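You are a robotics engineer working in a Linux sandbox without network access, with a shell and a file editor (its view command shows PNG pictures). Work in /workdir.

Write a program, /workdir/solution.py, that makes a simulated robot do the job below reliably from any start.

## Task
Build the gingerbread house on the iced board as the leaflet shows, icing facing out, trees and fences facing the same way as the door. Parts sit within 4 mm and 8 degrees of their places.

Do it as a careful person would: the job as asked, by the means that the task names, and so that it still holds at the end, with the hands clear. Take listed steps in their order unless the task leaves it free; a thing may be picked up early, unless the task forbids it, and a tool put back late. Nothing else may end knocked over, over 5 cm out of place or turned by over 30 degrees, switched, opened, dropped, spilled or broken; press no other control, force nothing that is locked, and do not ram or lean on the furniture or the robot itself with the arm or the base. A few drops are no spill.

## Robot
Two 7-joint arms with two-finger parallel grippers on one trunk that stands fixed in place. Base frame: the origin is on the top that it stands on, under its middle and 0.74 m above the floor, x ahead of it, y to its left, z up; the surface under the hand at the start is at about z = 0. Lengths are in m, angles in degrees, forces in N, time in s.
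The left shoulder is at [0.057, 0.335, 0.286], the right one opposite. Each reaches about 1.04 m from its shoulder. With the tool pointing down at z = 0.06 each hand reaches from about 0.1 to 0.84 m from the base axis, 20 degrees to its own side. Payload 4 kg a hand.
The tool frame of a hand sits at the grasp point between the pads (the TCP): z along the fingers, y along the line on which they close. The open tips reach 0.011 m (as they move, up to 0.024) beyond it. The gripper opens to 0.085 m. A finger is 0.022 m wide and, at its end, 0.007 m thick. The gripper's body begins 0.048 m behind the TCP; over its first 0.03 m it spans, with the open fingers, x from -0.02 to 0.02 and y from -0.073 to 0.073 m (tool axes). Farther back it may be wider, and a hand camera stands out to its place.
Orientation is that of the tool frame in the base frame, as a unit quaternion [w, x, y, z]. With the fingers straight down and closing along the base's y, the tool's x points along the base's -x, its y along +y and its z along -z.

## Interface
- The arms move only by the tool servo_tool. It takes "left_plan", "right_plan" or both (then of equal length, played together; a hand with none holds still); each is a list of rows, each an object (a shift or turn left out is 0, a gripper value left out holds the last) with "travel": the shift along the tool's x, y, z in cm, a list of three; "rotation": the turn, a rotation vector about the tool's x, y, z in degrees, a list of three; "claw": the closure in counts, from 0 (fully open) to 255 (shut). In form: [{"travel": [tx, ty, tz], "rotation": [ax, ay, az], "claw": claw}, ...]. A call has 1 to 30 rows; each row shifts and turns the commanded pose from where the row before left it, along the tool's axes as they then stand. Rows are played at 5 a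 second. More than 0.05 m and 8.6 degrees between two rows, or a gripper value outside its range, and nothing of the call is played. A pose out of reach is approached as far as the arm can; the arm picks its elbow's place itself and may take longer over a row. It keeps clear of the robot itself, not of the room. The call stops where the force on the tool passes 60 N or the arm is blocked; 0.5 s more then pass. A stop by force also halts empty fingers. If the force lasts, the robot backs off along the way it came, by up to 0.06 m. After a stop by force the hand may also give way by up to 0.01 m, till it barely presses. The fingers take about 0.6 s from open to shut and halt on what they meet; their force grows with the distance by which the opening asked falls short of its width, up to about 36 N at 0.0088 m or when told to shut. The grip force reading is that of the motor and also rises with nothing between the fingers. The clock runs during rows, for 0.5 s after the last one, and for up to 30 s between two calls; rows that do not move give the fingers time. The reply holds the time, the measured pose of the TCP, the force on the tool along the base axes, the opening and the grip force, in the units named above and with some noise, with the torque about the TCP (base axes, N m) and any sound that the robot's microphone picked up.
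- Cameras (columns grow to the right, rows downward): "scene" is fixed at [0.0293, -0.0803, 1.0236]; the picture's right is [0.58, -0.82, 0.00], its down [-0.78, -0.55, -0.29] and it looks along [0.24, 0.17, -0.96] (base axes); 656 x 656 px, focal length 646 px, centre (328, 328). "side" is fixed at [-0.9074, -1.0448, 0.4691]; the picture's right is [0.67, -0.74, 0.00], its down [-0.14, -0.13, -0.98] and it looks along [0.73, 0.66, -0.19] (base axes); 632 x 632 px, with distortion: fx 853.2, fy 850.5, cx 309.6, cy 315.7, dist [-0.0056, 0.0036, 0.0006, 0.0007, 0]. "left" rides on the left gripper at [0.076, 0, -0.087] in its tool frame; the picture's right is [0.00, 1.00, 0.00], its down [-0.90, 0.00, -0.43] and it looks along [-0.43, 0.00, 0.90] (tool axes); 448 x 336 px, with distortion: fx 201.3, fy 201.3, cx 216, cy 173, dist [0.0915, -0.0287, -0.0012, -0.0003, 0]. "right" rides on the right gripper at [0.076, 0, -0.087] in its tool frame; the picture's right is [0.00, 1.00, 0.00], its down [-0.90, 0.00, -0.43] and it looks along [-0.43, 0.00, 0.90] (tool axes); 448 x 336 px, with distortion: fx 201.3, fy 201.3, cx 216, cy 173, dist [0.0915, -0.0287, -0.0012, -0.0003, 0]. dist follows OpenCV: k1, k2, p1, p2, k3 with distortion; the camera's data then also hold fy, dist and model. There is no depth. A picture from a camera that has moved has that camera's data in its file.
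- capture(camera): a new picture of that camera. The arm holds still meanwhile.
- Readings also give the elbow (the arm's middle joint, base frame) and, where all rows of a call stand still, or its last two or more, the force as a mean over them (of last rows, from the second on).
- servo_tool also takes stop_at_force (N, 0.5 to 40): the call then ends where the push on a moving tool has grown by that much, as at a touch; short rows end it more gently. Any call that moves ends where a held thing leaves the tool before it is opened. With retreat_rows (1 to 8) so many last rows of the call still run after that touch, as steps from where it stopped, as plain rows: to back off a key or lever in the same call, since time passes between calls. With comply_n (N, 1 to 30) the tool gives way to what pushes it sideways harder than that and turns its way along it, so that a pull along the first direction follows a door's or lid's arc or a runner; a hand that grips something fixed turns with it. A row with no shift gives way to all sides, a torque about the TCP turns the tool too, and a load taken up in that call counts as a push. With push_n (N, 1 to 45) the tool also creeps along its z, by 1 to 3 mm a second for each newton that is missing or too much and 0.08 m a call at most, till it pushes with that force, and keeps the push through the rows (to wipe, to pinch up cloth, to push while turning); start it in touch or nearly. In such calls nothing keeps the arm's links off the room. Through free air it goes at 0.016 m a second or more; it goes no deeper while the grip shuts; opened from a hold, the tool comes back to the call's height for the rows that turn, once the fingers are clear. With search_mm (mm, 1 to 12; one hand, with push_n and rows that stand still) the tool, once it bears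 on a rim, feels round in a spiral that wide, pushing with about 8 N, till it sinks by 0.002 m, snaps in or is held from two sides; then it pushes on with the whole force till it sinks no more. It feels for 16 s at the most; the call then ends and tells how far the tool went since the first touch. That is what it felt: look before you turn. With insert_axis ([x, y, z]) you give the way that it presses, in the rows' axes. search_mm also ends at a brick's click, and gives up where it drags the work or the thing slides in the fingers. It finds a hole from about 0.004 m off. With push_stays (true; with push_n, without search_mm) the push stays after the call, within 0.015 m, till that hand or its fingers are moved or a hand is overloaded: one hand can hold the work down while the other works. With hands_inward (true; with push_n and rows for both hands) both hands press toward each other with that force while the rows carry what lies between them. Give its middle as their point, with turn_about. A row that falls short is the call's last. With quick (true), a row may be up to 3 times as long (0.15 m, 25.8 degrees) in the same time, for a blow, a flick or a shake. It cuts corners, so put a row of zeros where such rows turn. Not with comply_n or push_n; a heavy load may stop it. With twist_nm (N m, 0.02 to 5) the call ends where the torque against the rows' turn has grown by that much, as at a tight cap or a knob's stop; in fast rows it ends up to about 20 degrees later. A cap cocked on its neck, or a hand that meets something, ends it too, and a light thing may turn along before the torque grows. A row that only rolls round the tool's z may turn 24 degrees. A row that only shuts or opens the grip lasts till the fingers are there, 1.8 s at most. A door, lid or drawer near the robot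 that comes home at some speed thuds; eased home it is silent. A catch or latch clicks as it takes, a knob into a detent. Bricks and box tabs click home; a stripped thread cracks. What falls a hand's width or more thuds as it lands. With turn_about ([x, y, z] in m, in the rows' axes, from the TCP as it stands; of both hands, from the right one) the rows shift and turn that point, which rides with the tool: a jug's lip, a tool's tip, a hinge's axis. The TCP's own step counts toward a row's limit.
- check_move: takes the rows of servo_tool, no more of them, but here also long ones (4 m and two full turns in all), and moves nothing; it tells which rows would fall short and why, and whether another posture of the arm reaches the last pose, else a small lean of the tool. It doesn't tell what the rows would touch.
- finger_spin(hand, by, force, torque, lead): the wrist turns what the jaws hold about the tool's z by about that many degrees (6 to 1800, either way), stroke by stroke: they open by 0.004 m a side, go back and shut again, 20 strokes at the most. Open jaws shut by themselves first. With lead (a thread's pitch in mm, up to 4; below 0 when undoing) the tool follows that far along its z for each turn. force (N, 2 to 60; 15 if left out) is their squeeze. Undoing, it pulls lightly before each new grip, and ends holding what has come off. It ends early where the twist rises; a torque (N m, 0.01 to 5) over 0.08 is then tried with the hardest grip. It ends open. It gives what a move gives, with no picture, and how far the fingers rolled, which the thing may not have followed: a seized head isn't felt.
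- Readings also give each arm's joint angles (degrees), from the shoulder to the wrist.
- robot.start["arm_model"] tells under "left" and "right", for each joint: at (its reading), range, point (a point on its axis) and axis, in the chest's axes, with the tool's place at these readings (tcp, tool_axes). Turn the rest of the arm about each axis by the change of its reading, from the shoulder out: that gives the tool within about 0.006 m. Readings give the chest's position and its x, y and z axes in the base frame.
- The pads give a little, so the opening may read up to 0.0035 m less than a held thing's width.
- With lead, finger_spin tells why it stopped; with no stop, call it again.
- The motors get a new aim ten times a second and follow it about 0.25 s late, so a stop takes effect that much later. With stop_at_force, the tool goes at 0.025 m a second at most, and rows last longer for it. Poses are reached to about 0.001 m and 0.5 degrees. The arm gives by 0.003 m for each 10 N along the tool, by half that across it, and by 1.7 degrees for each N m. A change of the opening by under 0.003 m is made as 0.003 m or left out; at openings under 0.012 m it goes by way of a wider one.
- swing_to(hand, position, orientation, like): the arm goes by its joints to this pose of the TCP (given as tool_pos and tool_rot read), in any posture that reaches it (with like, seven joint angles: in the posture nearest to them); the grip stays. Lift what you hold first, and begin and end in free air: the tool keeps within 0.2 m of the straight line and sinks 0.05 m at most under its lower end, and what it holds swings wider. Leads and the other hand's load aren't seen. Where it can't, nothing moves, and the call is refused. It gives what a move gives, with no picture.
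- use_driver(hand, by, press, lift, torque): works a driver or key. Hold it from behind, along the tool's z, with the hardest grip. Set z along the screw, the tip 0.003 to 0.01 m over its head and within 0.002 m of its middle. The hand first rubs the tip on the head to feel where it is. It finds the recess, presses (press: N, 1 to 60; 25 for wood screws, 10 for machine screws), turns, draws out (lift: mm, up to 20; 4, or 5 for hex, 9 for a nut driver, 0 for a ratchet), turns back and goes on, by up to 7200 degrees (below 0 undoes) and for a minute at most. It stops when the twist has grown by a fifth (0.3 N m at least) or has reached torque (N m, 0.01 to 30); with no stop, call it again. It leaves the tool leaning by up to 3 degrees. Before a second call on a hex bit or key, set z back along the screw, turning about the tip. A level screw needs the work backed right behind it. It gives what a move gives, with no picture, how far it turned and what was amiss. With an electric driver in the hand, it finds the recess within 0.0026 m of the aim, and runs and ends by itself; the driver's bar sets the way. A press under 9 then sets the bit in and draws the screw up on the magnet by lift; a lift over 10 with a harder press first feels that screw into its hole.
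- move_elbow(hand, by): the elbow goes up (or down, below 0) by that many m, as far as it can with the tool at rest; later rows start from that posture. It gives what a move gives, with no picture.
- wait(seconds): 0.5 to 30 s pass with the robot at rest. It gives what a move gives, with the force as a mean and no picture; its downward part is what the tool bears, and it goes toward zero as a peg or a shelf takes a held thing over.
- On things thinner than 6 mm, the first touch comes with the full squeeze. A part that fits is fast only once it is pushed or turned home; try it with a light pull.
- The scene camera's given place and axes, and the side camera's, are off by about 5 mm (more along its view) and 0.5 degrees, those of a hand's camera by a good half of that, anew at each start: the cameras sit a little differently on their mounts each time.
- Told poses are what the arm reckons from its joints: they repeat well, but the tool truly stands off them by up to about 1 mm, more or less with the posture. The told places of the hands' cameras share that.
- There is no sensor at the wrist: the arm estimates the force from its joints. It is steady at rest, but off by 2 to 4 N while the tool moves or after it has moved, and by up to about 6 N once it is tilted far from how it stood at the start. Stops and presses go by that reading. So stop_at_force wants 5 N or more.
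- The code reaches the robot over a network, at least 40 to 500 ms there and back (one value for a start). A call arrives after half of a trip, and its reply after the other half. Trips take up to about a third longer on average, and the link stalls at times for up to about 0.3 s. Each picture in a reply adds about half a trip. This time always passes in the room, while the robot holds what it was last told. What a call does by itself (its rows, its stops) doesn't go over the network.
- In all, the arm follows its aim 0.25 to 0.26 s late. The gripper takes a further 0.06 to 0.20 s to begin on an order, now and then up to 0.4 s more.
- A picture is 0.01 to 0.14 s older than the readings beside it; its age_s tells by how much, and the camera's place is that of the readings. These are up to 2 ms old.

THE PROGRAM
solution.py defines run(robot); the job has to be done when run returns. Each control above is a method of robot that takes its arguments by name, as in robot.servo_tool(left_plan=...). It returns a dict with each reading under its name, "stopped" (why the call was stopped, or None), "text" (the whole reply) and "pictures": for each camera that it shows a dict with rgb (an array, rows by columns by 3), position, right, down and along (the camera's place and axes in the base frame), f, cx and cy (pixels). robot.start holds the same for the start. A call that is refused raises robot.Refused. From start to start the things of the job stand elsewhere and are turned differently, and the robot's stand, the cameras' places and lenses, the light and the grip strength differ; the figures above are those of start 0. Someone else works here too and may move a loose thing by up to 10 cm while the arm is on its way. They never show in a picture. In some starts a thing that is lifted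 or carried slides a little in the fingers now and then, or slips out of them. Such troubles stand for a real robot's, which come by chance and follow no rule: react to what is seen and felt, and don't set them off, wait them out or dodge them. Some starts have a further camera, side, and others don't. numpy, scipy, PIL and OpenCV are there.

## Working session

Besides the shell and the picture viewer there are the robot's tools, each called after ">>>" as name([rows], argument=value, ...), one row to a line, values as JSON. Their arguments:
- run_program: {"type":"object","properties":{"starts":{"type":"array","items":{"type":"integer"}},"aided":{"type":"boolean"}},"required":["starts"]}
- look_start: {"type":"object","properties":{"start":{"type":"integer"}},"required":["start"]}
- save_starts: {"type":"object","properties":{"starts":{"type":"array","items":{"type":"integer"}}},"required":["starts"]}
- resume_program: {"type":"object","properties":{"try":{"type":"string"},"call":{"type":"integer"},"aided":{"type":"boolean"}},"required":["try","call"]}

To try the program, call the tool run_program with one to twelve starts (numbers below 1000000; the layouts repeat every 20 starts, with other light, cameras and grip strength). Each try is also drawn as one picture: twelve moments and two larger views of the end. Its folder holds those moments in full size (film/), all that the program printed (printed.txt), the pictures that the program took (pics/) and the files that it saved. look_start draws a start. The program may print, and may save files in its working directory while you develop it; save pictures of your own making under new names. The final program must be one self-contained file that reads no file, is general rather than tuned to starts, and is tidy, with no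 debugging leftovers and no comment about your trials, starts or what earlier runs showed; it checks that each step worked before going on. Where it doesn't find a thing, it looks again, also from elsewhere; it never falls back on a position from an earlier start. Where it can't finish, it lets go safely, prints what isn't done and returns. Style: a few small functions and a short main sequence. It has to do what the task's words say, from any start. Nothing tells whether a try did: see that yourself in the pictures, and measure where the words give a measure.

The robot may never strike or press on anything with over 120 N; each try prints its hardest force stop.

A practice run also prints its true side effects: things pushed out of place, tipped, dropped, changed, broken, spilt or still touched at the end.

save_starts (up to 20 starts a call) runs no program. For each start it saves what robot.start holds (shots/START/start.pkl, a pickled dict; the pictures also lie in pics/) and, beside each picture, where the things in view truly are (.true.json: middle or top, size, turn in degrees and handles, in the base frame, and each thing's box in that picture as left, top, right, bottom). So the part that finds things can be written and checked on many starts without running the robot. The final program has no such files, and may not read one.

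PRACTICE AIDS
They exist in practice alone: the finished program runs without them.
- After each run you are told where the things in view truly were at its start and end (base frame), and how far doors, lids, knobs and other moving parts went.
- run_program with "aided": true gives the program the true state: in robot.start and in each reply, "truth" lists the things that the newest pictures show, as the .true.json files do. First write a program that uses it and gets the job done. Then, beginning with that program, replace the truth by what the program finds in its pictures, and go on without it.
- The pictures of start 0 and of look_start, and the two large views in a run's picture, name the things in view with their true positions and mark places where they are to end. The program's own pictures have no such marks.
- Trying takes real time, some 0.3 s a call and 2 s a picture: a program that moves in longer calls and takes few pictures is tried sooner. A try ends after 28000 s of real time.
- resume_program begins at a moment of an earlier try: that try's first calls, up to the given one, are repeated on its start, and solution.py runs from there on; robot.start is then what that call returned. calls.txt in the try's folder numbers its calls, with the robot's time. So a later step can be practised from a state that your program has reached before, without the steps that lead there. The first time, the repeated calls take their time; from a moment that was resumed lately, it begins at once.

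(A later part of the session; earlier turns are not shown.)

```bash
cd /workdir/dev; cat p2_see.py
```

```text
# ---------------------------------------------------------------- pictures

SPHERE = unit(np.indices((3, 3, 3)).reshape(3, -1).T - 1)


def ramp(value, zero, one):
    return np.clip((value - zero) / (one - zero), 0, 1)


class Camera:
    """What has been learnt about one camera: the error of its told pose and its white."""

    def __init__(self, doubt):
        self.mount, self.doubt, self.white = np.eye(4), doubt, np.ones(3)


class Shot:
    def __init__(self, data, camera, tool=None, gap=None):
        u, _, v = np.linalg.svd(np.column_stack([data["right"], data["down"], data["along"]]))
        self.told, self.camera, self.tool, self.gap = frame(u @ v, data["position"]), camera, tool, gap
        self.rgb = data["rgb"].astype(np.float32)
        self.focal = np.array([data["f"], data.get("fy", data["f"])])
        self.centre = np.array([data["cx"], data["cy"]])
        self.dist = data.get("dist", np.zeros(5))
        self.size = np.array(self.rgb.shape[1::-1])
        self.nudge, self.maps, self.others, self.balls = np.eye(4), {}, [], np.zeros((0, 4))

    @property
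    def pose(self):
        return self.told @ self.camera.mount @ self.nudge

    def pixels(self, points, T=np.eye(4)):
        q = carry(inv(self.pose) @ T, points)
        x, y = np.moveaxis((q[..., :2] / q[..., 2:].clip(1e-3)).clip(-1.7, 1.7), -1, 0)
        k1, k2, p1, p2, k3 = self.dist
        r = x * x + y * y
        s = r.clip(max=2.5)
        g = 1 + s * (k1 + s * (k2 + s * k3))
        bent = np.stack([x * g + 2 * p1 * x * y + p2 * (r + 2 * x * x), y * g + p1 * (r + 2 * y * y) + 2 * p2 * x * y], -1)
        return bent * self.focal + self.centre

    def covered(self, bodies, margin=3):
        """Mask of the pixels that these (shape, pose) pairs or the camera's own gripper may cover."""
        mask = np.zeros(self.rgb.shape[:2], np.uint8)
        own = [] if self.tool is None else [(gripper(round(self.gap / MM)), self.tool)]
        for shape, T in list(bodies) + own + self.others:
            for prism in shape.prisms:
                if carry(inv(self.pose) @ T, prism.corners)[..., 2].max() > 0:
                    near, far = np.round(self.pixels(prism.corners, T)).astype(np.int32)
                    sides = np.stack([near, np.roll(near, 1, 0), np.roll(far, 1, 0), far], 1)
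                    for face in (near, far, *sides):
                        cv2.fillPoly(mask, [face], 1)
        depth = carry(inv(self.pose), self.balls[:, :3])[:, 2]
        for ball in self.balls[depth > self.balls[:, 3]]:
            cv2.fillConvexPoly(mask, cv2.convexHull(self.pixels(ball[:3] + ball[3] * SPHERE).astype(np.int32)), 1)
        mask[:2], mask[-2:], mask[:, :2], mask[:, -2:] = 1, 1, 1, 1
        return cv2.dilate(mask, np.ones((2 * margin + 1,) * 2, np.uint8))

    def likeness(self, colour):
        """How much each pixel looks like a colour, 0 to 1."""
        if not self.maps:
            rgb = cv2.GaussianBlur(self.rgb, (0, 0), 0.6) / self.camera.white.astype(np.float32)
            r, g, b = np.log(rgb + 5).transpose(2, 0, 1)
            u, v = r - g, b - g
            self.maps = {
                "brown": ramp(u, 0.27, 0.42) * ramp(u + v, 0.48, 0.34) * ramp(u + v, -0.3, -0.12),
                "red": ramp(u, 0.32, 0.5) * ramp(u + 1.5 * v, 0.08, 0.26),
                "green": ramp(u, -0.08, -0.28) * ramp(v, -0.1, -0.3),
                "yellow": ramp(u + v, -0.35, -0.6) * ramp(u, -0.05, 0.08),
                "white": rgb.min(2) / np.percentile(rgb.min(2), 98),
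                "wood": ramp(u, 0.04, 0.09) * ramp(u, 0.36, 0.28) * ramp(v, -0.03, -0.08) * ramp(v, -0.5, -0.4),
            }
        return self.maps[colour]

    def filled(self, colour):
        """The likeness with the thin lines of icing closed."""
        image = self.likeness(colour).astype(np.float32)
        if colour in ("brown", "green", "red"):
            return cv2.morphologyEx(image, cv2.MORPH_CLOSE, np.ones((5, 5), np.uint8))
        return image.clip(max=1)


def sample(image, pixels, order=1):
    return map_coordinates(image, np.moveaxis(pixels[..., ::-1], -1, 0), order=order, mode="nearest")


def find_edges(shot, colour, pixels, normals, reach):
    """Where each normal leaves the colour, in pixels from its start, and whether it clearly does."""
    steps = np.arange(-reach - 2.5, reach + 2.6, 0.5)
    profile = sample(shot.likeness(colour), pixels[:, None] + steps[:, None] * normals[:, None])
    three = (profile[:, :-2] + profile[:, 1:-1] + profile[:, 2:]) / 3
    fall, steps = three[:, :-6] - three[:, 6:], steps[4:-4]
    sharp = profile[:, 3:-5] - profile[:, 5:-3]
    best = np.argmax((fall + 0.5 * sharp) * (1 - 0.3 * abs(steps) / reach), axis=1)
    clear = fall[np.arange(len(best)), best] > (0.15 if colour == "white" else 0.4)
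    offset = steps[best]
    for _ in range(2):
        line = pixels[:, None] + (offset[:, None] + np.linspace(-2, 2, 9))[..., None] * normals[:, None]
        rgb = np.stack([sample(shot.rgb[..., c], line) for c in range(3)], -1)
        contrast = rgb[:, 0] - rgb[:, -1]
        share = ((rgb - rgb[:, -1:]) * contrast[:, None]).sum(2) / ((contrast ** 2).sum(1)[:, None] + 1)
        offset = offset + (share[:, 1:-1].sum(1) / 2 - 1.75).clip(-0.8, 0.8)
    return offset, clear


def visible_rim(shot, shape, T, mask, floor):
    """Outline points that nothing hides: points, their pixels, the normals there and the colours."""
    points, out, along, colours = shape.rim(carry(inv(T), shot.pose[:3, 3]))
    pixels = shot.pixels(points, T)
    tangent = unit(shot.pixels(points + 1e-4 * along, T) - pixels)
    normals = tangent[:, ::-1] * [1, -1]
    normals *= np.sign(((shot.pixels(points + 1e-4 * out, T) - pixels) * normals).sum(1))[:, None]
    free = (sample(mask, pixels, 0) == 0) & (carry(T, points)[:, 2] > floor)
    return points[free], pixels[free], normals[free], colours[free]


def measure(shot, shape, T, mask, reach, floor=-1.0):
    """Normal equations for a small motion of the shape onto its edges, and counts of edges met and due."""
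    points, pixels, normals, colours = visible_rim(shot, shape, T, mask, floor)
    offset, clear = np.zeros(len(points)), np.zeros(len(points), bool)
    for colour in set(colours):
        own = colours == colour
        offset[own], clear[own] = find_edges(shot, colour, pixels[own], normals[own], reach)
    slope = np.stack([((shot.pixels(points + 1e-5 * e, T) - pixels) * normals).sum(1) for e in np.eye(3)], 1) / 1e-5
    jacobian = np.c_[slope, np.cross(points, slope)]
    weight = clear / (1 + (offset / (0.3 * reach)) ** 2) / (0.5 * reach) ** 2
    weighted = jacobian.T * weight
    return weighted @ jacobian, weighted @ offset, (clear & (abs(offset) < 1.2)).sum(), len(points)


def loosened(hessian, gradient, shot, T, slack):
    """The same equations, allowing for the camera's pose being a little off in this shot."""
    to_shape = adjoint(inv(T) @ shot.pose)
    damp = inv(np.eye(6) + hessian @ to_shape @ np.diag(slack ** 2) @ to_shape.T)
    return damp @ hessian, damp @ gradient


SLACK = spread(0.2, 0.05)


def fit(shots, shape, guess, sigma, bodies=(), reaches=(6, 4, 3, 2, 1.5, 1.5), floor=-1.0, slack=SLACK):
    """The pose near a guess (sigma: in the shape's axes) that lays the outline on the pictures' edges,
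    and the share of the outline that is met."""
    masks = [shot.covered(bodies) for shot in shots]
    T, centre = guess, shift(*shape.middle)
    to_centre = adjoint(inv(centre))
    prior = to_centre.T @ np.diag(sigma ** -2.0) @ to_centre
    for reach in reaches:
        hessian, gradient, met, due = prior.copy(), prior @ twist_of(inv(T) @ guess), 0, 0
        for shot, mask in zip(shots, masks):
            h, g, m, d = measure(shot, shape, T, mask, reach, floor)
            h, g = loosened(h, g, shot, T, slack)
            hessian, gradient, met, due = hessian + h, gradient + g, met + m, due + d
        T = T @ motion(np.linalg.solve(hessian, gradient))
    return T, met / max(due, 12)


def calibrate(shots, board):
    """Adjust the cameras' mounts and the board's pose to all these pictures of the board."""
    cameras = list(dict.fromkeys(shot.camera for shot in shots))
    masks, guess = [shot.covered([]) for shot in shots], board
    prior = np.concatenate([spread([20, 20, 0.7], [0.1, 0.1, 5])] + [c.doubt for c in cameras]) ** -2.0
    for reach in (9, 7, 5, 3, 2, 1.5, 1.5):
        drift = np.concatenate([twist_of(inv(board) @ guess)] + [-twist_of(c.mount) for c in cameras])
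        hessian, gradient = np.diag(prior), prior * drift
        for shot, mask in zip(shots, masks):
            h, g = loosened(*measure(shot, BOARD, board, mask, reach)[:2], shot, board, SLACK)
            link, k = np.eye(6, len(prior)), 6 + 6 * cameras.index(shot.camera)
            link[:, k:k + 6] = -adjoint(inv(board) @ shot.pose)
            hessian, gradient = hessian + link.T @ h @ link, gradient + link.T @ g
        steps = np.linalg.solve(hessian, gradient).reshape(-1, 6)
        board = board @ motion(steps[0])
        for camera, step in zip(cameras, steps[1:]):
            camera.mount = camera.mount @ motion(step)
    return board


def balance_white(shot, board):
    points = BOARD.probes()[0]
    pixels = shot.pixels(points, board)
    pixels = pixels[sample(shot.covered([]), pixels, 0) == 0]
    white = np.median([sample(shot.rgb[..., c], pixels) for c in range(3)], axis=1)
    shot.camera.white = white / white[1]


CELL = 3 * MM
TABLE = np.stack(np.meshgrid(np.arange(-0.2, 0.85, CELL), np.arange(-0.8, 0.8, CELL), indexing="ij"), -1)


class Overlay:
    """Several pictures laid over each other on level planes above the table."""

    def __init__(self, shots, bodies=()):
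        self.shots, self.layers, self.planes = shots, {}, {}
        self.clear = [1.0 - shot.covered(bodies, 1).astype(np.float32) for shot in shots]

    def plane(self, z):
        if z not in self.planes:
            points = np.insert(TABLE[::4, ::4], 2, z, axis=-1)
            cells = np.indices(TABLE.shape[:2], np.float32)[::-1] / 4
            self.planes[z] = [cv2.remap(s.pixels(points).astype(np.float32), *cells, cv2.INTER_LINEAR,
                                        borderMode=cv2.BORDER_REPLICATE) for s in self.shots]
        return self.planes[z]

    def votes(self, images, z):
        """Per cell at this height: the sum of the images over the views that see it, and their number."""
        total, count = 0, 0
        for image, clear, pixels in zip(images, self.clear, self.plane(z)):
            seen = cv2.remap(clear, pixels, None, cv2.INTER_NEAREST)
            total, count = total + seen * cv2.remap(image, pixels, None, cv2.INTER_LINEAR), count + seen
        return total, count

    def layer(self, colour, z):
        key = colour, round(z / 0.006) * 0.006
        if key not in self.layers:
            total, count = self.votes([shot.filled(colour) for shot in self.shots], key[1])
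            self.layers[key] = (total / count.clip(min(1.5, len(self.shots)))) ** 2
        return self.layers[key]

    def search(self, shape, rest, count, angles=np.arange(0, 360, 5), where=True):
        """The likeliest poses of a shape that lies as in rest, at any place and heading."""
        inside, outside, colours = shape.probes()
        centre = carry(rest, shape.middle) * [1, 1, 0]
        inside, outside = carry(rest, inside) - centre, carry(rest, outside) - centre
        keep = inside[:, 2] > (0.02 if 0.003 < rest[2, 3] < 0.007 and rest[2, 2] > 0.9 else 0)
        inside, outside, colours = inside[keep], outside[keep], colours[keep]
        core = np.argmin(norm(inside[:, :2], axis=1) + (colours != colours[0]))
        near = np.ones((2 * int(norm(inside[core, :2]) / CELL) + 1,) * 2, np.uint8)
        likely = (cv2.dilate(self.layer(colours[core], inside[core, 2]), near) > 0.3) & where
        likely[:50], likely[-40:], likely[:, :50], likely[:, -50:] = 0, 0, 0, 0
        if likely.sum() > 12000:
            likely[::2], likely[:, ::2] = 0, 0
        cells = np.flatnonzero(likely)
        turns, score = np.array([turn("z", a)[:2, :3] for a in angles]), np.zeros((len(angles), len(cells)), np.float32)
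        for points, weight in ((inside, 1.0), (outside, -1.0)):
            for point, colour in zip(points, colours):
                offsets = np.round(turns @ point / CELL).astype(int) @ [TABLE.shape[1], 1]
                score += weight / len(points) * self.layer(colour, max(point[2], 0)).take(cells + offsets[:, None], mode="clip")
        places, found = TABLE.reshape(-1, 2)[cells], []
        while len(found) < count and score.size and score.max() > 0.05:
            a, c = np.unravel_index(score.argmax(), score.shape)
            found.append((score[a, c], shift(*places[c]) @ turn("z", angles[a]) @ shift(*-centre) @ rest))
            alike = abs((angles - angles[a] + 90) % 180 - 90) < 25 if shape not in (BOARD, LOLLIPOP) else abs((angles - angles[a] + 180) % 360 - 180) < 25
            score[np.ix_(alike, norm(places - places[c], axis=1) < 0.02)] = 0
        return found
```

```bash
cd /workdir/dev; cat p3_arm.py
```

```text
# ---------------------------------------------------------------- arms

class Trouble(Exception):
    """A step did not go as it should."""


LENS = frame(np.column_stack([[0, 1, 0], unit([-0.902, 0, -0.431]), unit([-0.431, 0, 0.902])]), (0.076, 0, -0.087))
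HAND_BALLS = np.array([(0.084, 0, -0.103, 0.03), (0.06, 0, -0.12, 0.025), (-0.04, 0, -0.11, 0.028), (0, 0, -0.11, 0.046),
                       (0.055, 0.025, -0.165, 0.032), (0.055, -0.025, -0.165, 0.032)])
OPEN = 0.085


def claw_for(gap):
    return int(np.clip(np.interp(gap, [0, 0.0064, 0.0112, 0.0252, 0.0524, 0.0853], [253, 235, 220, 180, 100, 0]), 0, 255))


def between(A, B, count, extra_turns=0):
    """Poses along the straight line from A to B; the turn about the vertical may go the long way round."""
    x, y, z, w = Rotation.from_matrix(B[:3, :3] @ A[:3, :3].T).as_quat(canonical=True)
    spin = np.degrees(2 * np.arctan2(z, w)) + 360 * extra_turns
    lean = twist_of(frame(A[:3, :3].T @ (turn("z", -spin) @ B)[:3, :3]))
    return np.array([frame((turn("z", spin * t) @ A @ motion(lean * t))[:3, :3], A[:3, 3] + t * (B - A)[:3, 3])
                     for t in np.arange(1, count + 1) / count])


class Kinematics:
    def __init__(self, model, chest):
        self.at, self.limits = np.array(model["at"]), np.array(model["range"])
        self.points, self.axes = np.array(model["point"]) + chest, unit(model["axis"])
        self.tool = frame(np.array(model["tool_axes"]).T, model["tcp"] + chest)

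    def chain(self, q):
        """The joints' places and axes and the tool's pose, for rows of joint angles."""
        R, t, points, axes = np.tile(np.eye(3), (len(q), 1, 1)), np.zeros((len(q), 3)), [], []
        for point, axis, angle in zip(self.points, self.axes, np.radians(q - self.at).T[..., None, None]):
            points.append(R @ point + t)
            axes.append(R @ axis)
            K = np.cross(axis, np.eye(3)).T
            R = R @ (np.eye(3) + np.sin(angle) * K + (1 - np.cos(angle)) * (K @ K))
            t = points[-1] - R @ point
        tool = np.tile(np.eye(4), (len(q), 1, 1))
        tool[:, :3, :3], tool[:, :3, 3] = R, t
        return np.stack(points, 1), np.stack(axes, 1), tool @ self.tool

    def solve(self, goals, q, rounds=25):
        """Joint angles near q that reach the goals, and which of them do."""
        q = np.array(q, float)
        for _ in range(rounds):
            points, axes, tool = self.chain(q)
            error = np.c_[(goals - tool)[:, :3, 3], 0.15 * np.cross(tool[:, :3, :3], goals[:, :3, :3], axis=1).sum(2)]
            J = np.concatenate([np.cross(axes, tool[:, None, :3, 3] - points), 0.3 * axes], 2)
            step = np.degrees(J @ np.linalg.solve(J.transpose(0, 2, 1) @ J + 1e-4 * np.eye(6), error[..., None]))[..., 0]
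            q += step / (abs(step).max(1, keepdims=True) / 20).clip(1)
            q[:, 1::2] = q[:, 1::2].clip(*self.limits[1::2].T)
        return q, (norm(error, axis=1) < 0.5 * MM) & ((tool * goals)[:, :3, :3].sum((1, 2)) > 2)

    def slack(self, q):
        return np.minimum(q - self.limits[:, 0], self.limits[:, 1] - q)

    def strain(self, q):
        """How awkward postures are: near the joints' ends, twisted, or with a low elbow."""
        slack = self.slack(q)
        cost = (((35 - slack).clip(0) / 25) ** 2).sum(1) + 0.3 * ((q[:, [2, 4]] / 90) ** 2).sum(1)
        cost += ((0.55 - self.chain(q)[0][:, 3, 2]).clip(0) / 0.1) ** 2 + ((15 - q[:, 5]).clip(0) / 20) ** 2
        return np.where((slack > [8, 8, 8, 3, 8, 4, 10]).all(1), cost, np.inf)

    def postures(self, goals):
        """For each goal the least awkward joint angles and their strain (infinite if out of reach)."""
        swivels = np.array([0, 25, -25, 55, -55, 90, -90])
        goals = np.repeat(goals, len(swivels), 0)
        swivel = np.resize(swivels, len(goals))
        wrist = goals[:, :3, 3] - 0.31 * goals[:, :3, 2] - self.points[1]
        q = np.tile([0.0, 25, 0, 100, 0, 60, 0], (len(goals), 1))
        q[:, 0] = np.degrees(np.arctan2(wrist[:, 1], wrist[:, 0])) * self.axes[0, 2] + 0.75 * swivel
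        q[:, 2] = swivel
        _, axes, tool = self.chain(q)
        q[:, 6] = np.degrees(np.arctan2((np.cross(tool[:, :3, 0], goals[:, :3, 0]) * axes[:, 6]).sum(1),
                                        (tool[:, :3, 0] * goals[:, :3, 0]).sum(1)))
        q, reached = self.solve(goals, q)
        q = (q + 180) % 360 - 180
        strain = np.where(reached, self.strain(q), np.inf).reshape(-1, len(swivels))
        best = strain.argmin(1)
        return q[best + len(swivels) * np.arange(len(best))], strain.min(1)

    def balls(self, q):
        """Balls (x, y, z, radius) that enclose the upper arm, forearm and wrist."""
        points = self.chain(q)[0]
        parts = [np.insert(points[:, a] + t * (points[:, b] - points[:, a]), 3, radius, 1)
                 for a, b, radius, n in ((1, 3, 0.06, 9), (3, 5, 0.052, 8), (5, 6, 0.048, 6))
                 for t in np.linspace(0, 1, n)]
        return np.stack(parts, 1)


def hand_balls(tools, gap):
    """Balls that enclose the whole hand, for each tool pose."""
    fingers = [(0, s * (gap / 2 + y), z, r) for s in (-1, 1) for y, z, r in ((0.004, 0.005, 0.02), (0.015, -0.045, 0.035))]
    balls = np.r_[HAND_BALLS, fingers]
    return np.array([np.c_[carry(T, balls[:, :3]), balls[:, 3]] for T in tools])


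def ball_gap(first, second):
    first, second = first.reshape(-1, 1, 4), second.reshape(1, -1, 4)
    return (norm(first[..., :3] - second[..., :3], axis=2) - first[..., 3] - second[..., 3]).min()


class Room:
    """Where everything is known to stand."""

    def __init__(self):
        self.bodies = {"post": (POST, np.eye(4))}
        self.clutter = None

    def pose(self, name):
        return self.bodies[name][1]

    def clearance(self, points, radii=0.0, ignore=(), enough=0.05):
        """The least distance between these points or balls and anything in the room."""
        radii = np.broadcast_to(radii, len(points))
        least = min(enough, enough if "table" in ignore else (points[:, 2] - radii).min())
        for name, (shape, T) in self.bodies.items():
            if name not in ignore:
                local = carry(inv(T), points)
                near = norm(np.maximum(shape.low - local, local - shape.high).clip(0), axis=1) - radii < least
                if near.any():
                    least = min(least, (shape.distance(local[near]) - radii[near]).min())
        if self.clutter is not None:
            least = min(least, (self.clutter.query(points, distance_upper_bound=0.12)[0] - radii).min())
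        return least


class Arm:
    def __init__(self, robot, side, room):
        self.robot, self.side, self.room = robot, side, room
        self.kin = Kinematics(robot.start["arm_model"][side], np.array(robot.start["chest position"]))
        self.camera, self.other, self.load = Camera(spread(3, 0.4)), None, None
        self.note(robot.start)
        self.aim = self.tool

    def note(self, reply):
        w, x, y, z = reply[self.side + "_tool_rot"]
        self.tool = frame(Rotation.from_quat([x, y, z, w]).as_matrix(), reply[self.side + "_tool_pos"])
        self.q = np.array(reply[self.side + "_joint angles"])
        self.force = np.array(reply[self.side + "_wrist_force"])
        self.gap = reply[self.side + "_finger_gap"]
        self.reply = reply
        return reply

    def bulk(self):
        """Balls that enclose this arm, its stand and its hand as they are now."""
        stand = [(*self.kin.points[0, :2], z, 0.055) for z in np.arange(0, 0.3, 0.05)]
        return np.r_[stand, self.kin.balls(self.q[None])[0], hand_balls([self.tool], self.gap)[0]]

    def clearance(self, tools, q, gap=None, ignore=()):
        """The least distance of the hand from the room at these poses; the arm's links count 10 mm closer."""
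        gap = self.gap if gap is None else gap
        balls = np.concatenate([self.kin.balls(q), hand_balls(tools, gap)[:, :len(HAND_BALLS)]], 1).reshape(-1, 4)
        skin = np.concatenate([carry(T, gripper(round(gap / MM)).skin) for T in tools])
        hand = hand_balls(tools, gap)
        own = self.kin.balls(q)[:, :7]
        return min(self.room.clearance(balls[:, :3], balls[:, 3] + 0.004, ignore),
                   self.room.clearance(skin, 0.0, ignore),
                   ball_gap(hand, self.bulk()[:6]) - 0.005, *(ball_gap(a, b) - 0.005 for a, b in zip(hand, own)))

    def elbow_room(self, tools, q):
        """The least distance from the other arm at these poses."""
        return ball_gap(np.concatenate([self.kin.balls(q), hand_balls(tools, self.gap)], 1), self.other.bulk())

    def rows(self, goals, step=0.04, degrees=8.0):
        rows, last = [], self.aim
        for goal in goals:
            distance, angle = apart(last, goal)
            for pose in between(last, goal, int(max(distance / step, angle / degrees)) + 1):
                d = twist_of(inv(last) @ pose)
                rows.append({"travel": (d[:3] * 100).tolist(), "rotation": np.degrees(d[3:]).tolist()})
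                last = pose
        return rows

    def play(self, rows, **options):
        return self.note(self.robot.servo_tool(**{self.side + "_plan": rows}, **options))

    def glide(self, *goals, step=0.04, gap=None, **options):
        """Move straight through these poses; tells why the move was stopped, if it was."""
        rows = self.rows(goals, step)
        if gap is not None:
            rows[0]["claw"] = claw_for(gap)
        for i in range(0, len(rows), 30):
            if self.play(rows[i:i + 30], **options)["stopped"]:
                self.aim = self.tool
                return self.reply["stopped"]
        self.aim = goals[-1]
        return None

    def fingers(self, gap):
        self.play([{"claw": 255 if gap <= 0 else claw_for(gap)}])

    def swing(self, goal, q):
        x, y, z, w = Rotation.from_matrix(goal[:3, :3]).as_quat()
        self.note(self.robot.swing_to(hand=self.side, position=goal[:3, 3].tolist(), orientation=[w, x, y, z], like=q.tolist()))
        self.aim = self.tool if self.reply["stopped"] else goal

    def look(self):
        data = self.robot.capture(camera=self.side)["pictures"][self.side]
        shot = Shot(data, self.camera, self.tool, self.gap)
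        shot.others = [(gripper(round(self.other.gap / MM)), self.other.tool)]
        shot.balls = np.r_[self.bulk()[:15], self.other.bulk()[:-4]]
        return shot

    def raised(self, pose, q, height):
        """A pose lifted to a height, with the joint angles there, or None."""
        pose = shift(z=max(0, height - pose[2, 3])) @ pose
        q, reached = self.kin.solve(pose[None], q[None], 12)
        return (pose, q[0]) if reached[0] and self.kin.slack(q).min() > 1 else None

    def route(self, goal, q):
        """The lowest clear way to a posture by the joints: its first and last pose and joint angles."""
        for height in (0, 0.16, 0.22, 0.3):
            start, end = self.raised(self.aim, self.q, height), self.raised(goal, q, height)
            if start and end:
                way = np.linspace(start[1], end[1], 3 + int(abs(end[1] - start[1]).max() / 6))
                tools = self.kin.chain(way)[2]
                least = min(0.03, self.clearance(tools[[0, -1]], way[[0, -1]]) - 0.002) if height else 0.03
                if self.clearance(tools, way) > max(least, 0.01) and self.elbow_room(tools, way) > 0.015:
                    return start, end
        return None

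    def travel(self, goal, q):
        """Take the empty hand to a pose; tells whether there was a way."""
        route = self.route(goal, q)
        if route is None:
            return False
        (start, _), (end, q_end) = route
        if apart(self.aim, start)[0] > 0.005:
            self.glide(start)
        try:
            self.swing(end, q_end)
        except self.robot.Refused as refusal:
            print("REFUSED", refusal, self.q, q_end.round())
            return False
        if abs(self.q - q_end).max() > 20: print("LIKE", self.q, q_end.round())
        if apart(end, goal)[0] > 0.001:
            self.glide(goal)
        return apart(self.tool, goal)[0] < 0.005

    def go_to_any(self, goals, costs=0.0, margin=0.02):
        """Go to the handiest of these poses that is clear; tells whether there was one."""
        goals = np.array(goals)
        postures, strain = self.kin.postures(goals)
        total = strain + costs + abs(postures - self.q).max(1) / 150
        for i in np.argsort(total)[:np.isfinite(total).sum()][:25]:
            if self.clearance(goals[[i]], postures[[i]]) > margin and self.travel(goals[i], postures[i]):
                return True
        return False

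    def view(self, target, distance, heading, tilt):
        """A picture of a point, from as near to this direction as the room allows, or None."""
        options = np.array([(far, aside, steep, roll) for far in (0, 0.05) for aside in (0, 25, -25, 60, -60, 120, -120, 180)
                            for steep in (1, 0.4) for roll in (0, 90, 180, 270)])
        goals = [viewpoint(target, distance + far, heading + aside, tilt * steep, roll) for far, aside, steep, roll in options]
        costs = 20 * options[:, 0] + (abs(options[:, 1]) / 60 + 1 - options[:, 2]) * tilt / 20
        return self.look() if self.go_to_any(goals, costs) else None

    def park(self):
        side = np.sign(self.kin.points[0, 1])
        goals = [shift(0.2, 0.6 * side, 0.26) @ turn("z", a) @ DOWN for a in range(0, 360, 45)]
        if apart(self.tool, goals[0])[0] > 0.02:
            return self.go_to_any(goals)
        return True


def viewpoint(target, distance, heading, tilt, roll=0):
    """The tool pose whose camera looks at a point toward a heading, tilted from straight down."""
    sight = turn("z", heading) @ turn("y", -tilt) @ DOWN @ turn("z", 90 + roll) @ shift(z=-distance)
    return shift(*target) @ sight @ turn("x", -13) @ inv(LENS)
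```

```bash
cd /workdir/dev; cat p4_site.py dbg.py lib.py e7.py
```

```text
# ---------------------------------------------------------------- finding things

def best_match(shots, shape, guesses, sigma, bodies=()):
    """The best fitting pose from several first guesses, and the share of its outline that is met."""
    return max((fit(shots, shape, T, sigma, bodies) for _, T in guesses), key=lambda found: found[1], default=(None, 0))


class Site:
    """The robot's arms and cameras, and the room as far as they have seen it."""

    def __init__(self, robot):
        self.robot, self.room, self.camera = robot, Room(), Camera(spread(8, 0.6))
        self.arms = [Arm(robot, side, self.room) for side in ("left", "right")]
        self.arms[0].other, self.arms[1].other = self.arms[::-1]

    def overview(self):
        shot = Shot(self.robot.capture(camera="scene")["pictures"]["scene"], self.camera)
        shot.balls = np.concatenate([arm.bulk() for arm in self.arms])
        return shot

    def find_leaflet(self, shot, board):
        behind = (TABLE[..., 0] > carry(board, BOARD.skin)[:, 0].max() + 0.05) & (abs(TABLE[..., 1] - board[1, 3]) < 0.35)
        guesses = Overlay([shot], [(BOARD, board)]).search(LEAFLET, np.eye(4), 5, np.arange(-16, 17, 2), behind)
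        pose, support = best_match([shot], LEAFLET, guesses, spread([9, 9, 2], [0.5, 0.5, 5]), [(BOARD, board)])
        print("leaflet", show(pose), support)
        self.room.bodies.update(leaflet=(LEAFLET, pose), window=(WINDOW_WALL, pose), unseen=(UNSEEN, pose))

    def survey(self):
        for arm in self.arms:
            arm.glide(frame(arm.tool[:3, :3], (min(arm.tool[0, 3], 0.36), arm.tool[1, 3], 0.29)))
        for arm in self.arms:
            print("park", arm.park())
        scene = keep(self.overview(), "scene")
        seen, support = best_match([scene], BOARD, Overlay([scene]).search(BOARD, shift(z=0.018), 4), spread(9, [0.5, 0.5, 5]))
        print("board", show(seen), support)
        balance_white(scene, seen)
        self.find_leaflet(scene, seen)
        self.room.bodies["board"] = (BOARD, seen)
        near, wide = [], []
        for arm, side in zip(self.arms, (1, -1)):
            shots = [arm.view(seen[:3, 3], 0.24, -side * heading, tilt) for heading, tilt in ((90, 32), (45, 10), (-15, 32))]
            near += [keep(shot, "near") for shot in shots if shot]
            print(arm.side, [s is not None for s in shots], arm.reply["time"])
            shots = [arm.view((x, side * y, 0), 0.33, 0, 12) for x, y in ((0.17, 0.12), (0.38, 0.22), (0.38, 0.45), (0.17, 0.45))]
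            wide += [keep(shot, "wide") for shot in shots if shot]
            print(arm.side, [s is not None for s in shots], arm.reply["time"], arm.park())
        board, support = best_match(near, BOARD, Overlay(near).search(BOARD, shift(z=0.018), 2), spread([9, 9, 1], [0.1, 0.1, 5]))
        print("board", show(board), support)
        self.camera.mount = inv(scene.told) @ board @ inv(seen) @ scene.told
        board = calibrate([scene] + near + wide, board)
        print("board", show(board), [show(c.mount) for c in (self.camera, self.arms[0].camera, self.arms[1].camera)])


import pickle, time
np.set_printoptions(precision=2, suppress=True, linewidth=200)
LOG = []
def show(T): return '%s ypr %s' % (T[:3, 3] * 1000, Rotation.from_matrix(T[:3, :3]).as_euler('ZYX', degrees=True))
def keep(shot, tag):
    LOG.append(dict(tag=tag, told=shot.told, rgb=shot.rgb.astype(np.uint8), focal=shot.focal, centre=shot.centre, dist=shot.dist, tool=shot.tool, gap=shot.gap,
                    mount=shot.camera.mount.copy(), white=shot.camera.white.copy(), others=[T for _, T in shot.others], balls=shot.balls, nudge=shot.nudge, cam=id(shot.camera)))
    return shot
def dump(**more): pickle.dump(dict(shots=LOG, **more), open('log.pkl', 'wb'))
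def state(arm, tag=''):
    r = arm.reply
    print('  [%s] t=%.1f %s F=%s tq=%s gap=%.1f grip=%.1f stop=%s' % (tag, r['time'], show(inv(arm.aim) @ arm.tool), arm.force, np.array(r[arm.side + '_ft_torque']), arm.gap * 1000, r[arm.side + '_finger_force'], r['stopped']))
def truth_pose(t):
    z = t['foot_top_z'][0]
    yaw = t['yaw'] + (90 if t['name'] == 'roof slab' else 0)
    return shift(t['centre'][0], t['centre'][1], z) @ turn('z', yaw)
def aided_room(robot):
    room = Room()
    L, R = Arm(robot, "left", room), Arm(robot, "right", room)
    L.other, R.other = R, L
    things = {}
    for t in robot.start["truth"]:
        things.setdefault(t["name"], []).append(t)
    lf = things["gingerbread leaflet"][0]
    leaf = shift(*lf["centre"][:2]) @ turn("z", lf["yaw"] + 90) @ shift(x=-0.0965)
    room.bodies["leaflet"], room.bodies["window"] = (LEAFLET, leaf), (WINDOW_WALL, leaf)
    for n, s in (("door gable", GABLE), ("window gable", GABLE), ("gingerbread wall", WALL), ("biscuit tree", TREE), ("biscuit fence", FENCE), ("roof slab", SLAB), ("biscuit chimney", CHIMNEY)):
        for k, t in enumerate(things[n]):
            room.bodies[n + str(k)] = (s, truth_pose(t))
    return room, L, R, things
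def sound(arm):
    return [l for l in arm.reply["text"].splitlines() if not l.startswith(("left", "right", "chest", "time"))]
def tr(arm, name):
    return [(t['centre'], t['yaw'], t['tilt']) for t in arm.reply.get("truth", []) if t["name"] == name]
def haul(arm, B):
    for extra in (0, 1, -1):
        way = between(arm.aim, B, 40, extra)
        q = arm.q[None]; worst = 999
        for P in way:
            q, ok = arm.kin.solve(P[None], q, 4); worst = min(worst, arm.kin.slack(q).min() if ok[0] else -1)
        if worst > 3: break
    arm.glide(*way[3::4])
import pickle,json,time,sys
exec(open('/workdir/dev/p1_geom.py').read()+open('/workdir/dev/p2_see.py').read()+open('/workdir/dev/p3_arm.py').read())
from mont import mont
np.set_printoptions(precision=2,suppress=True,linewidth=200)
def show(T): return '%s ypr %s'%(T[:3,3]*1000,Rotation.from_matrix(T[:3,:3]).as_euler('ZYX',degrees=True))
def draw(shot,items,sc=3,crop=None,mask=None):
    im=cv2.resize(shot.rgb.astype(np.uint8),None,fx=sc,fy=sc,interpolation=cv2.INTER_CUBIC)
    for shape,T in items:
        p=shot.pixels(shape.rim(carry(inv(T),shot.pose[:3,3]))[0],T)
        for q in (p+.5)*sc-.5: cv2.circle(im,tuple(int(round(a*4)) for a in q),4,(0,255,255),-1,cv2.LINE_AA,2)
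    if mask is not None:
        m=cv2.resize(mask,None,fx=sc,fy=sc,interpolation=cv2.INTER_NEAREST); im[cv2.Canny(m*255,50,100)>0]=(255,0,255)
    if crop:
        c=(shot.pixels(items[0][0].middle,items[0][1])*sc).astype(int); c=np.clip(c,crop,np.array(im.shape[1::-1])-crop); im=im[c[1]-crop:c[1]+crop,c[0]-crop:c[0]+crop]
    return im
def load(run):
    D=pickle.load(open(f'/workdir/runs/{run}/log.pkl','rb')); cams={}; shots=[]
    for d in D['shots']:
        c=cams.setdefault(d['cam'],Camera(spread(3,.4) if d['tool'] is not None else spread(8,.6)))
        c.white=d['white']; c.mount=d['mount']
        P=d['told']; s=Shot(dict(right=P[:3,0],down=P[:3,1],along=P[:3,2],position=P[:3,3],rgb=d['rgb'],f=d['focal'][0],fy=d['focal'][1],cx=d['centre'][0],cy=d['centre'][1],dist=d['dist']),c,d['tool'],d['gap'])
        s.others=[(gripper(85),T) for T in d['others']]; s.balls=d['balls']; s.tag=d['tag']; s.nudge=d.get('nudge',np.eye(4)); shots.append(s)
    return D,shots,list(cams.values())
import glob
def truth(i):
    seen={}
    for f in glob.glob(f'/workdir/shots/{i%20}/pics/*.true.json'):
        for t in json.load(open(f))['things']: seen[(t['name'],tuple(t['centre']))]=t
    return list(seen.values())
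def survey(run):
    D,S,C=load(run)
    for c,m in zip(C,D['mounts']): c.mount=m
    board,_=fit([s for s in S if s.tag=='near'],BOARD,D['bodies']['board']@np.eye(4),spread([20,20,20],[.5,.5,5]),reaches=(16,12,8,6,4,3,2,1.5))
    for c in C[1:]: balance_white([s for s in S if s.camera is c][1],board)
    return D,S,C,board


def run(robot):
    site = Site(robot)
    try:
        site.survey()
    finally:
        dump(bodies={n: T for n, (s, T) in site.room.bodies.items()}, mounts=[c.mount for c in (site.camera, site.arms[0].camera, site.arms[1].camera)])
```

```bash
cd /workdir/dev; cat t6.py t7.py mont.py; cat e4.py; ls ../runs; ls ../shots/0/pics
```

```text
exec(open('lib.py').read())
STAND=shift(z=.006); LIE=shift(z=.011)@turn('x',82)@shift(z=-.057)
for i in map(int,sys.argv[1:]):
    D,S,C,board=survey(f'010_start{i}' if i<10 else '009_start12'); th=truth(i)
    t=time.time(); O=Overlay(S,[(POST,np.eye(4))])
    print('start',i)
    for shape,rest,name,n in ((GABLE,STAND,'gable',2),(SLAB,np.eye(4),'slab',2),(WALL,STAND,'wall',2),(FENCE,STAND,'fence',2),(TREE,STAND,'tree',2),(CHIMNEY,np.eye(4),'chimney',1),(LOLLIPOP,LIE,'lolli',1)):
        t=time.time(); F=O.search(shape,rest,n+2); t1=time.time()-t; out=''
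        for sc,T in F:
            T,sup=fit(S,shape,T,spread([4,4,4 if shape is LOLLIPOP else .5],[.3,8,.3] if shape is LOLLIPOP else [.3,.3,5]),floor=.021 if rest is STAND else -1)
            c=carry(T,shape.middle); d=min(norm(c[:2]-x['centre'][:2]) for x in th if name in x['name'])
            out+=' | %.2f %.2f %5.1f'%(sc,sup,d*1000)
        print('  %-8s %.1fs %.1fs'%(name,t1,time.time()-t-t1),out)
exec(open('lib.py').read())
ims=[];pics=[]
def bare(s):
    rgb=cv2.GaussianBlur(s.rgb,(0,0),1.2)/s.camera.white.astype(np.float32)
    r,g,b=np.log(rgb+5).transpose(2,0,1)
    loose=(s.likeness('wood')>.9)&(s.likeness('white')<.6)&(s.covered([])==0)
    if loose.sum()<500: return np.zeros(g.shape,np.float32)
    u,v=r-g,b-g
    d=np.hypot(u-np.median(u[loose]),v-np.median(v[loose]))
    return (ramp(d,.075,.05)*(g<np.median(g[loose])+.45)).astype(np.float32)
for i in (0,2,5,6):
    D,S,C,board=survey(f'010_start{i}'); th=truth(i)
    bodies=[(BOARD,board),(LEAFLET,D['bodies']['leaflet']),(POST,np.eye(4))]
    O=Overlay(S,bodies); W=[bare(s) for s in S]
    h=np.zeros(TABLE.shape[:2]); up=np.ones(h.shape,bool)
    for z in (.006,.03,.06,.09):
        tot,cnt=O.votes(W,z); up&=(tot<=0.5*cnt); h[up]=z+.03
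    ims.append(cv2.applyColorMap((h/.13*255).astype(np.uint8),cv2.COLORMAP_JET)[::-1,::-1,::-1])
    pics+=[np.concatenate([S[k].rgb,np.repeat(W[k][...,None]*255,3,2)],0).astype(np.uint8) for k in (13,)]
mont(ims,'../v/a.png',2,1.2); mont(pics,'../v/b.png',4,.8)
a,b=cv2.imread('../v/a.png'),cv2.imread('../v/b.png'); w=max(a.shape[1],b.shape[1])
cv2.imwrite('../v/a.png',np.concatenate([np.pad(x,((0,0),(0,w-x.shape[1]),(0,0))) for x in (a,b)]))
import pickle,cv2,numpy as np,sys
def mont(ims,out,cols=3,sc=1.0):
    ims=[cv2.resize(np.ascontiguousarray(i[:,:,::-1]),None,fx=sc,fy=sc,interpolation=cv2.INTER_CUBIC) for i in ims]
    h=max(i.shape[0] for i in ims); w=max(i.shape[1] for i in ims)
    rows=(len(ims)+cols-1)//cols
    M=np.zeros((rows*h,cols*w,3),np.uint8)
    for k,i in enumerate(ims):
        M[k//cols*h:k//cols*h+i.shape[0],k%cols*w:k%cols*w+i.shape[1]]=i
    cv2.imwrite(out,M)


def run(robot):
    room = Room()
    L, R = Arm(robot, "left", room), Arm(robot, "right", room)
    L.other, R.other = R, L
    things = {}
    for t in robot.start["truth"]:
        things.setdefault(t["name"], []).append(t)
    print(things.keys())
    lf = things["gingerbread leaflet"][0]
    leaf = shift(*lf["centre"][:2]) @ turn("z", lf["yaw"] + 90) @ shift(x=-0.0965)
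    room.bodies["leaflet"], room.bodies["window"] = (LEAFLET, leaf), (WINDOW_WALL, leaf)
    for n, s in (("door gable", GABLE), ("window gable", GABLE), ("gingerbread wall", WALL), ("biscuit tree", TREE), ("biscuit fence", FENCE), ("roof slab", SLAB), ("biscuit chimney", CHIMNEY)):
        for k, t in enumerate(things[n]):
            room.bodies[n + str(k)] = (s, truth_pose(t))
    try:
        print(L.park(), R.park(), L.q, R.q)
        scene = keep(Shot(robot.capture(camera="scene")["pictures"]["scene"], Camera()), "scene")
        found = [fit([scene], BOARD, T, spread([9, 9, 0.5], [0.1, 0.1, 5])) for _, T in Overlay([scene]).search(BOARD, shift(z=0.018), 4)]
        board, sup = max(found, key=lambda f: f[1])
        print("board", show(board), sup)
        room.bodies["board"] = (BOARD, board)
        shots = []
        for arm in (R, L):
            s = 1 if arm is L else -1
            for heading, tilt, d, roll in ((0, 20, 0.24, 0), (-60 * s, 35, 0.22, 0), (-100 * s, 10, 0.2, 0), (40 * s, 25, 0.22, 0)):
                goals = [viewpoint(board[:3, 3], d, heading + dh, tilt, r) for dh in (0, 20, -20) for r in (0, 180)]
                t0 = time.time()
                ok = arm.go_to_any(goals, np.array([0, 0, .5, .5, .5, .5]))
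                print(arm.side, heading, ok, arm.q, 'cpu %.1f' % (time.time() - t0), arm.reply['time'])
                if ok:
                    shots.append(keep(arm.look(), "board"))
                    if len(shots) in (1, 5): balance_white(shots[-1], board)
            if arm is R: arm.park()
        board = calibrate(shots, board)
        room.bodies["board"] = (BOARD, board)
        print("board", show(board), show(L.camera.mount), show(R.camera.mount), L.camera.white, R.camera.white)
        for s in shots:
            T, sup = fit([s], BOARD, board, spread([2, 2, .01], [.01, .01, 2]), reaches=(3, 2, 1.5))
            print('   ', show(inv(board) @ T), sup)
        arm = L
        for name, shape, top, place in (("window gable0", GABLE, 0.098, shift(0, 0.08, -0.012) @ turn("z", 180)), ("door gable0", GABLE, 0.098, shift(0, -0.01, -0.012)),
                                        ("gingerbread wall0", WALL, 0.06, shift(-0.0415, 0.035, -0.012) @ turn("z", -90)), ("gingerbread wall1", WALL, 0.06, shift(0.0415, 0.035, -0.012) @ turn("z", 90))):
            T = room.pose(name)
            others = [b for n, b in room.bodies.items() if n not in (name, "window")]
            views = []
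            for dh in (-40, 40):
                heading = np.degrees(np.arctan2(T[1, 1], T[0, 1])) + dh
                ok = arm.go_to_any([viewpoint(carry(T, shape.middle), 0.19, heading, t, r) for t in (40, 30) for r in (0, 180)])
                views.append(keep(arm.look(), name))
            T, sup = fit(views, shape, T, spread([3, 3, 1], [3, 1, 3]), others, floor=0.021)
            print(name, show(T), sup)
            room.bodies[name] = (shape, T)
            grasps = [shift(z=top) @ turn("z", a) @ DOWN for a in (0, 180)]
            qa, sa = arm.kin.postures(np.array([T @ g for g in grasps]))
            qb, sb = arm.kin.postures(np.array([board @ place @ g for g in grasps]))
            print(qa, sa, qb, sb)
            k = np.argmin(sa + sb + abs(qa - qb).max(1) / 100)
            g = grasps[k]
            arm.fingers(0.028)
            print("travel", arm.travel(shift(z=0.05) @ T @ g, qa[k]))
            state(arm, 'above')
            arm.glide(T @ g)
            state(arm, 'around')
            keep(arm.look(), name + " around")
            arm.fingers(0)
            state(arm, 'shut')
            arm.note(robot.wait(seconds=0.5)); state(arm, 'wait')
            arm.glide(shift(z=0.02) @ T @ g, step=0.005)
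            state(arm, 'lift')
            held = inv(arm.tool) @ shift(z=0.02) @ T
            arm.glide(shift(z=0.125) @ T @ g)
            state(arm, 'up')
            keep(arm.look(), name + " up")
            goal = board @ place @ g
            A, B = arm.aim, shift(z=0.125) @ goal
            spin = (qb[k] - qa[k])[6]
            best = None
            for extra in (0, 1, -1):
                way = between(A, B, 40, extra)
                q = arm.q[None]; worst = 999
                for P in way:
                    q, ok = arm.kin.solve(P[None], q, 4); worst = min(worst, arm.kin.slack(q).min() if ok[0] else -1)
                print('extra', extra, worst)
                if worst > 3: break
            arm.glide(*way[3::4]); state(arm, 'over'); print(arm.q)
            hover = 0.016 if shape is GABLE else 0.075
            arm.glide(shift(z=hover) @ goal); state(arm, 'hover')
            keep(arm.look(), name + " hover")
            for side in ("right",):
                ok = R.go_to_any([viewpoint(carry(board @ place, (0, 0, 0.03)), 0.26, h, t, r) for h in (45, 60, 75, 90) for t in (50, 60) for r in (0, 180)])
                print('other', ok, R.q)
                keep(R.look(), name + " hover other")
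            for z in np.arange(hover - 0.006, -0.003, -0.004):
                stop = arm.glide(shift(z=z) @ goal, stop_at_force=6); state(arm, 'down %.0f' % (z * 1000))
                if stop: break
            print('depth', show(inv(goal) @ arm.tool), arm.reply['text'][-200:])
            keep(arm.look(), name + " in")
            arm.fingers(0.028); state(arm, 'open')
            arm.glide(shift(z=0.09) @ arm.aim)
            keep(arm.look(), name + " left")
            r = robot.capture(camera="right")
            keep(Shot(r["pictures"]["right"], R.camera, R.tool, R.gap), name + " left other")
            print([t for t in r["truth"] if t["name"] == name[:-1]])
            room.bodies[name] = (shape, board @ place)
            R.park()
        L.park()
    finally:
        dump(bodies={n: T for n, (s, T) in room.bodies.items()})
002_start17
003_start0
004_start0
005_start0
006_start0
007_start0
008_start0
009_start12
009_start2
010_start0
010_start1
010_start2
010_start3
010_start4
010_start5
010_start6
010_start7
010_start8
010_start9
000_left.json
000_left.png
000_left.true.json
000_right.json
000_right.png
000_right.true.json
000_scene.json
000_scene.png
000_scene.true.json
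000_side.json
000_side.png
000_side.true.json
```

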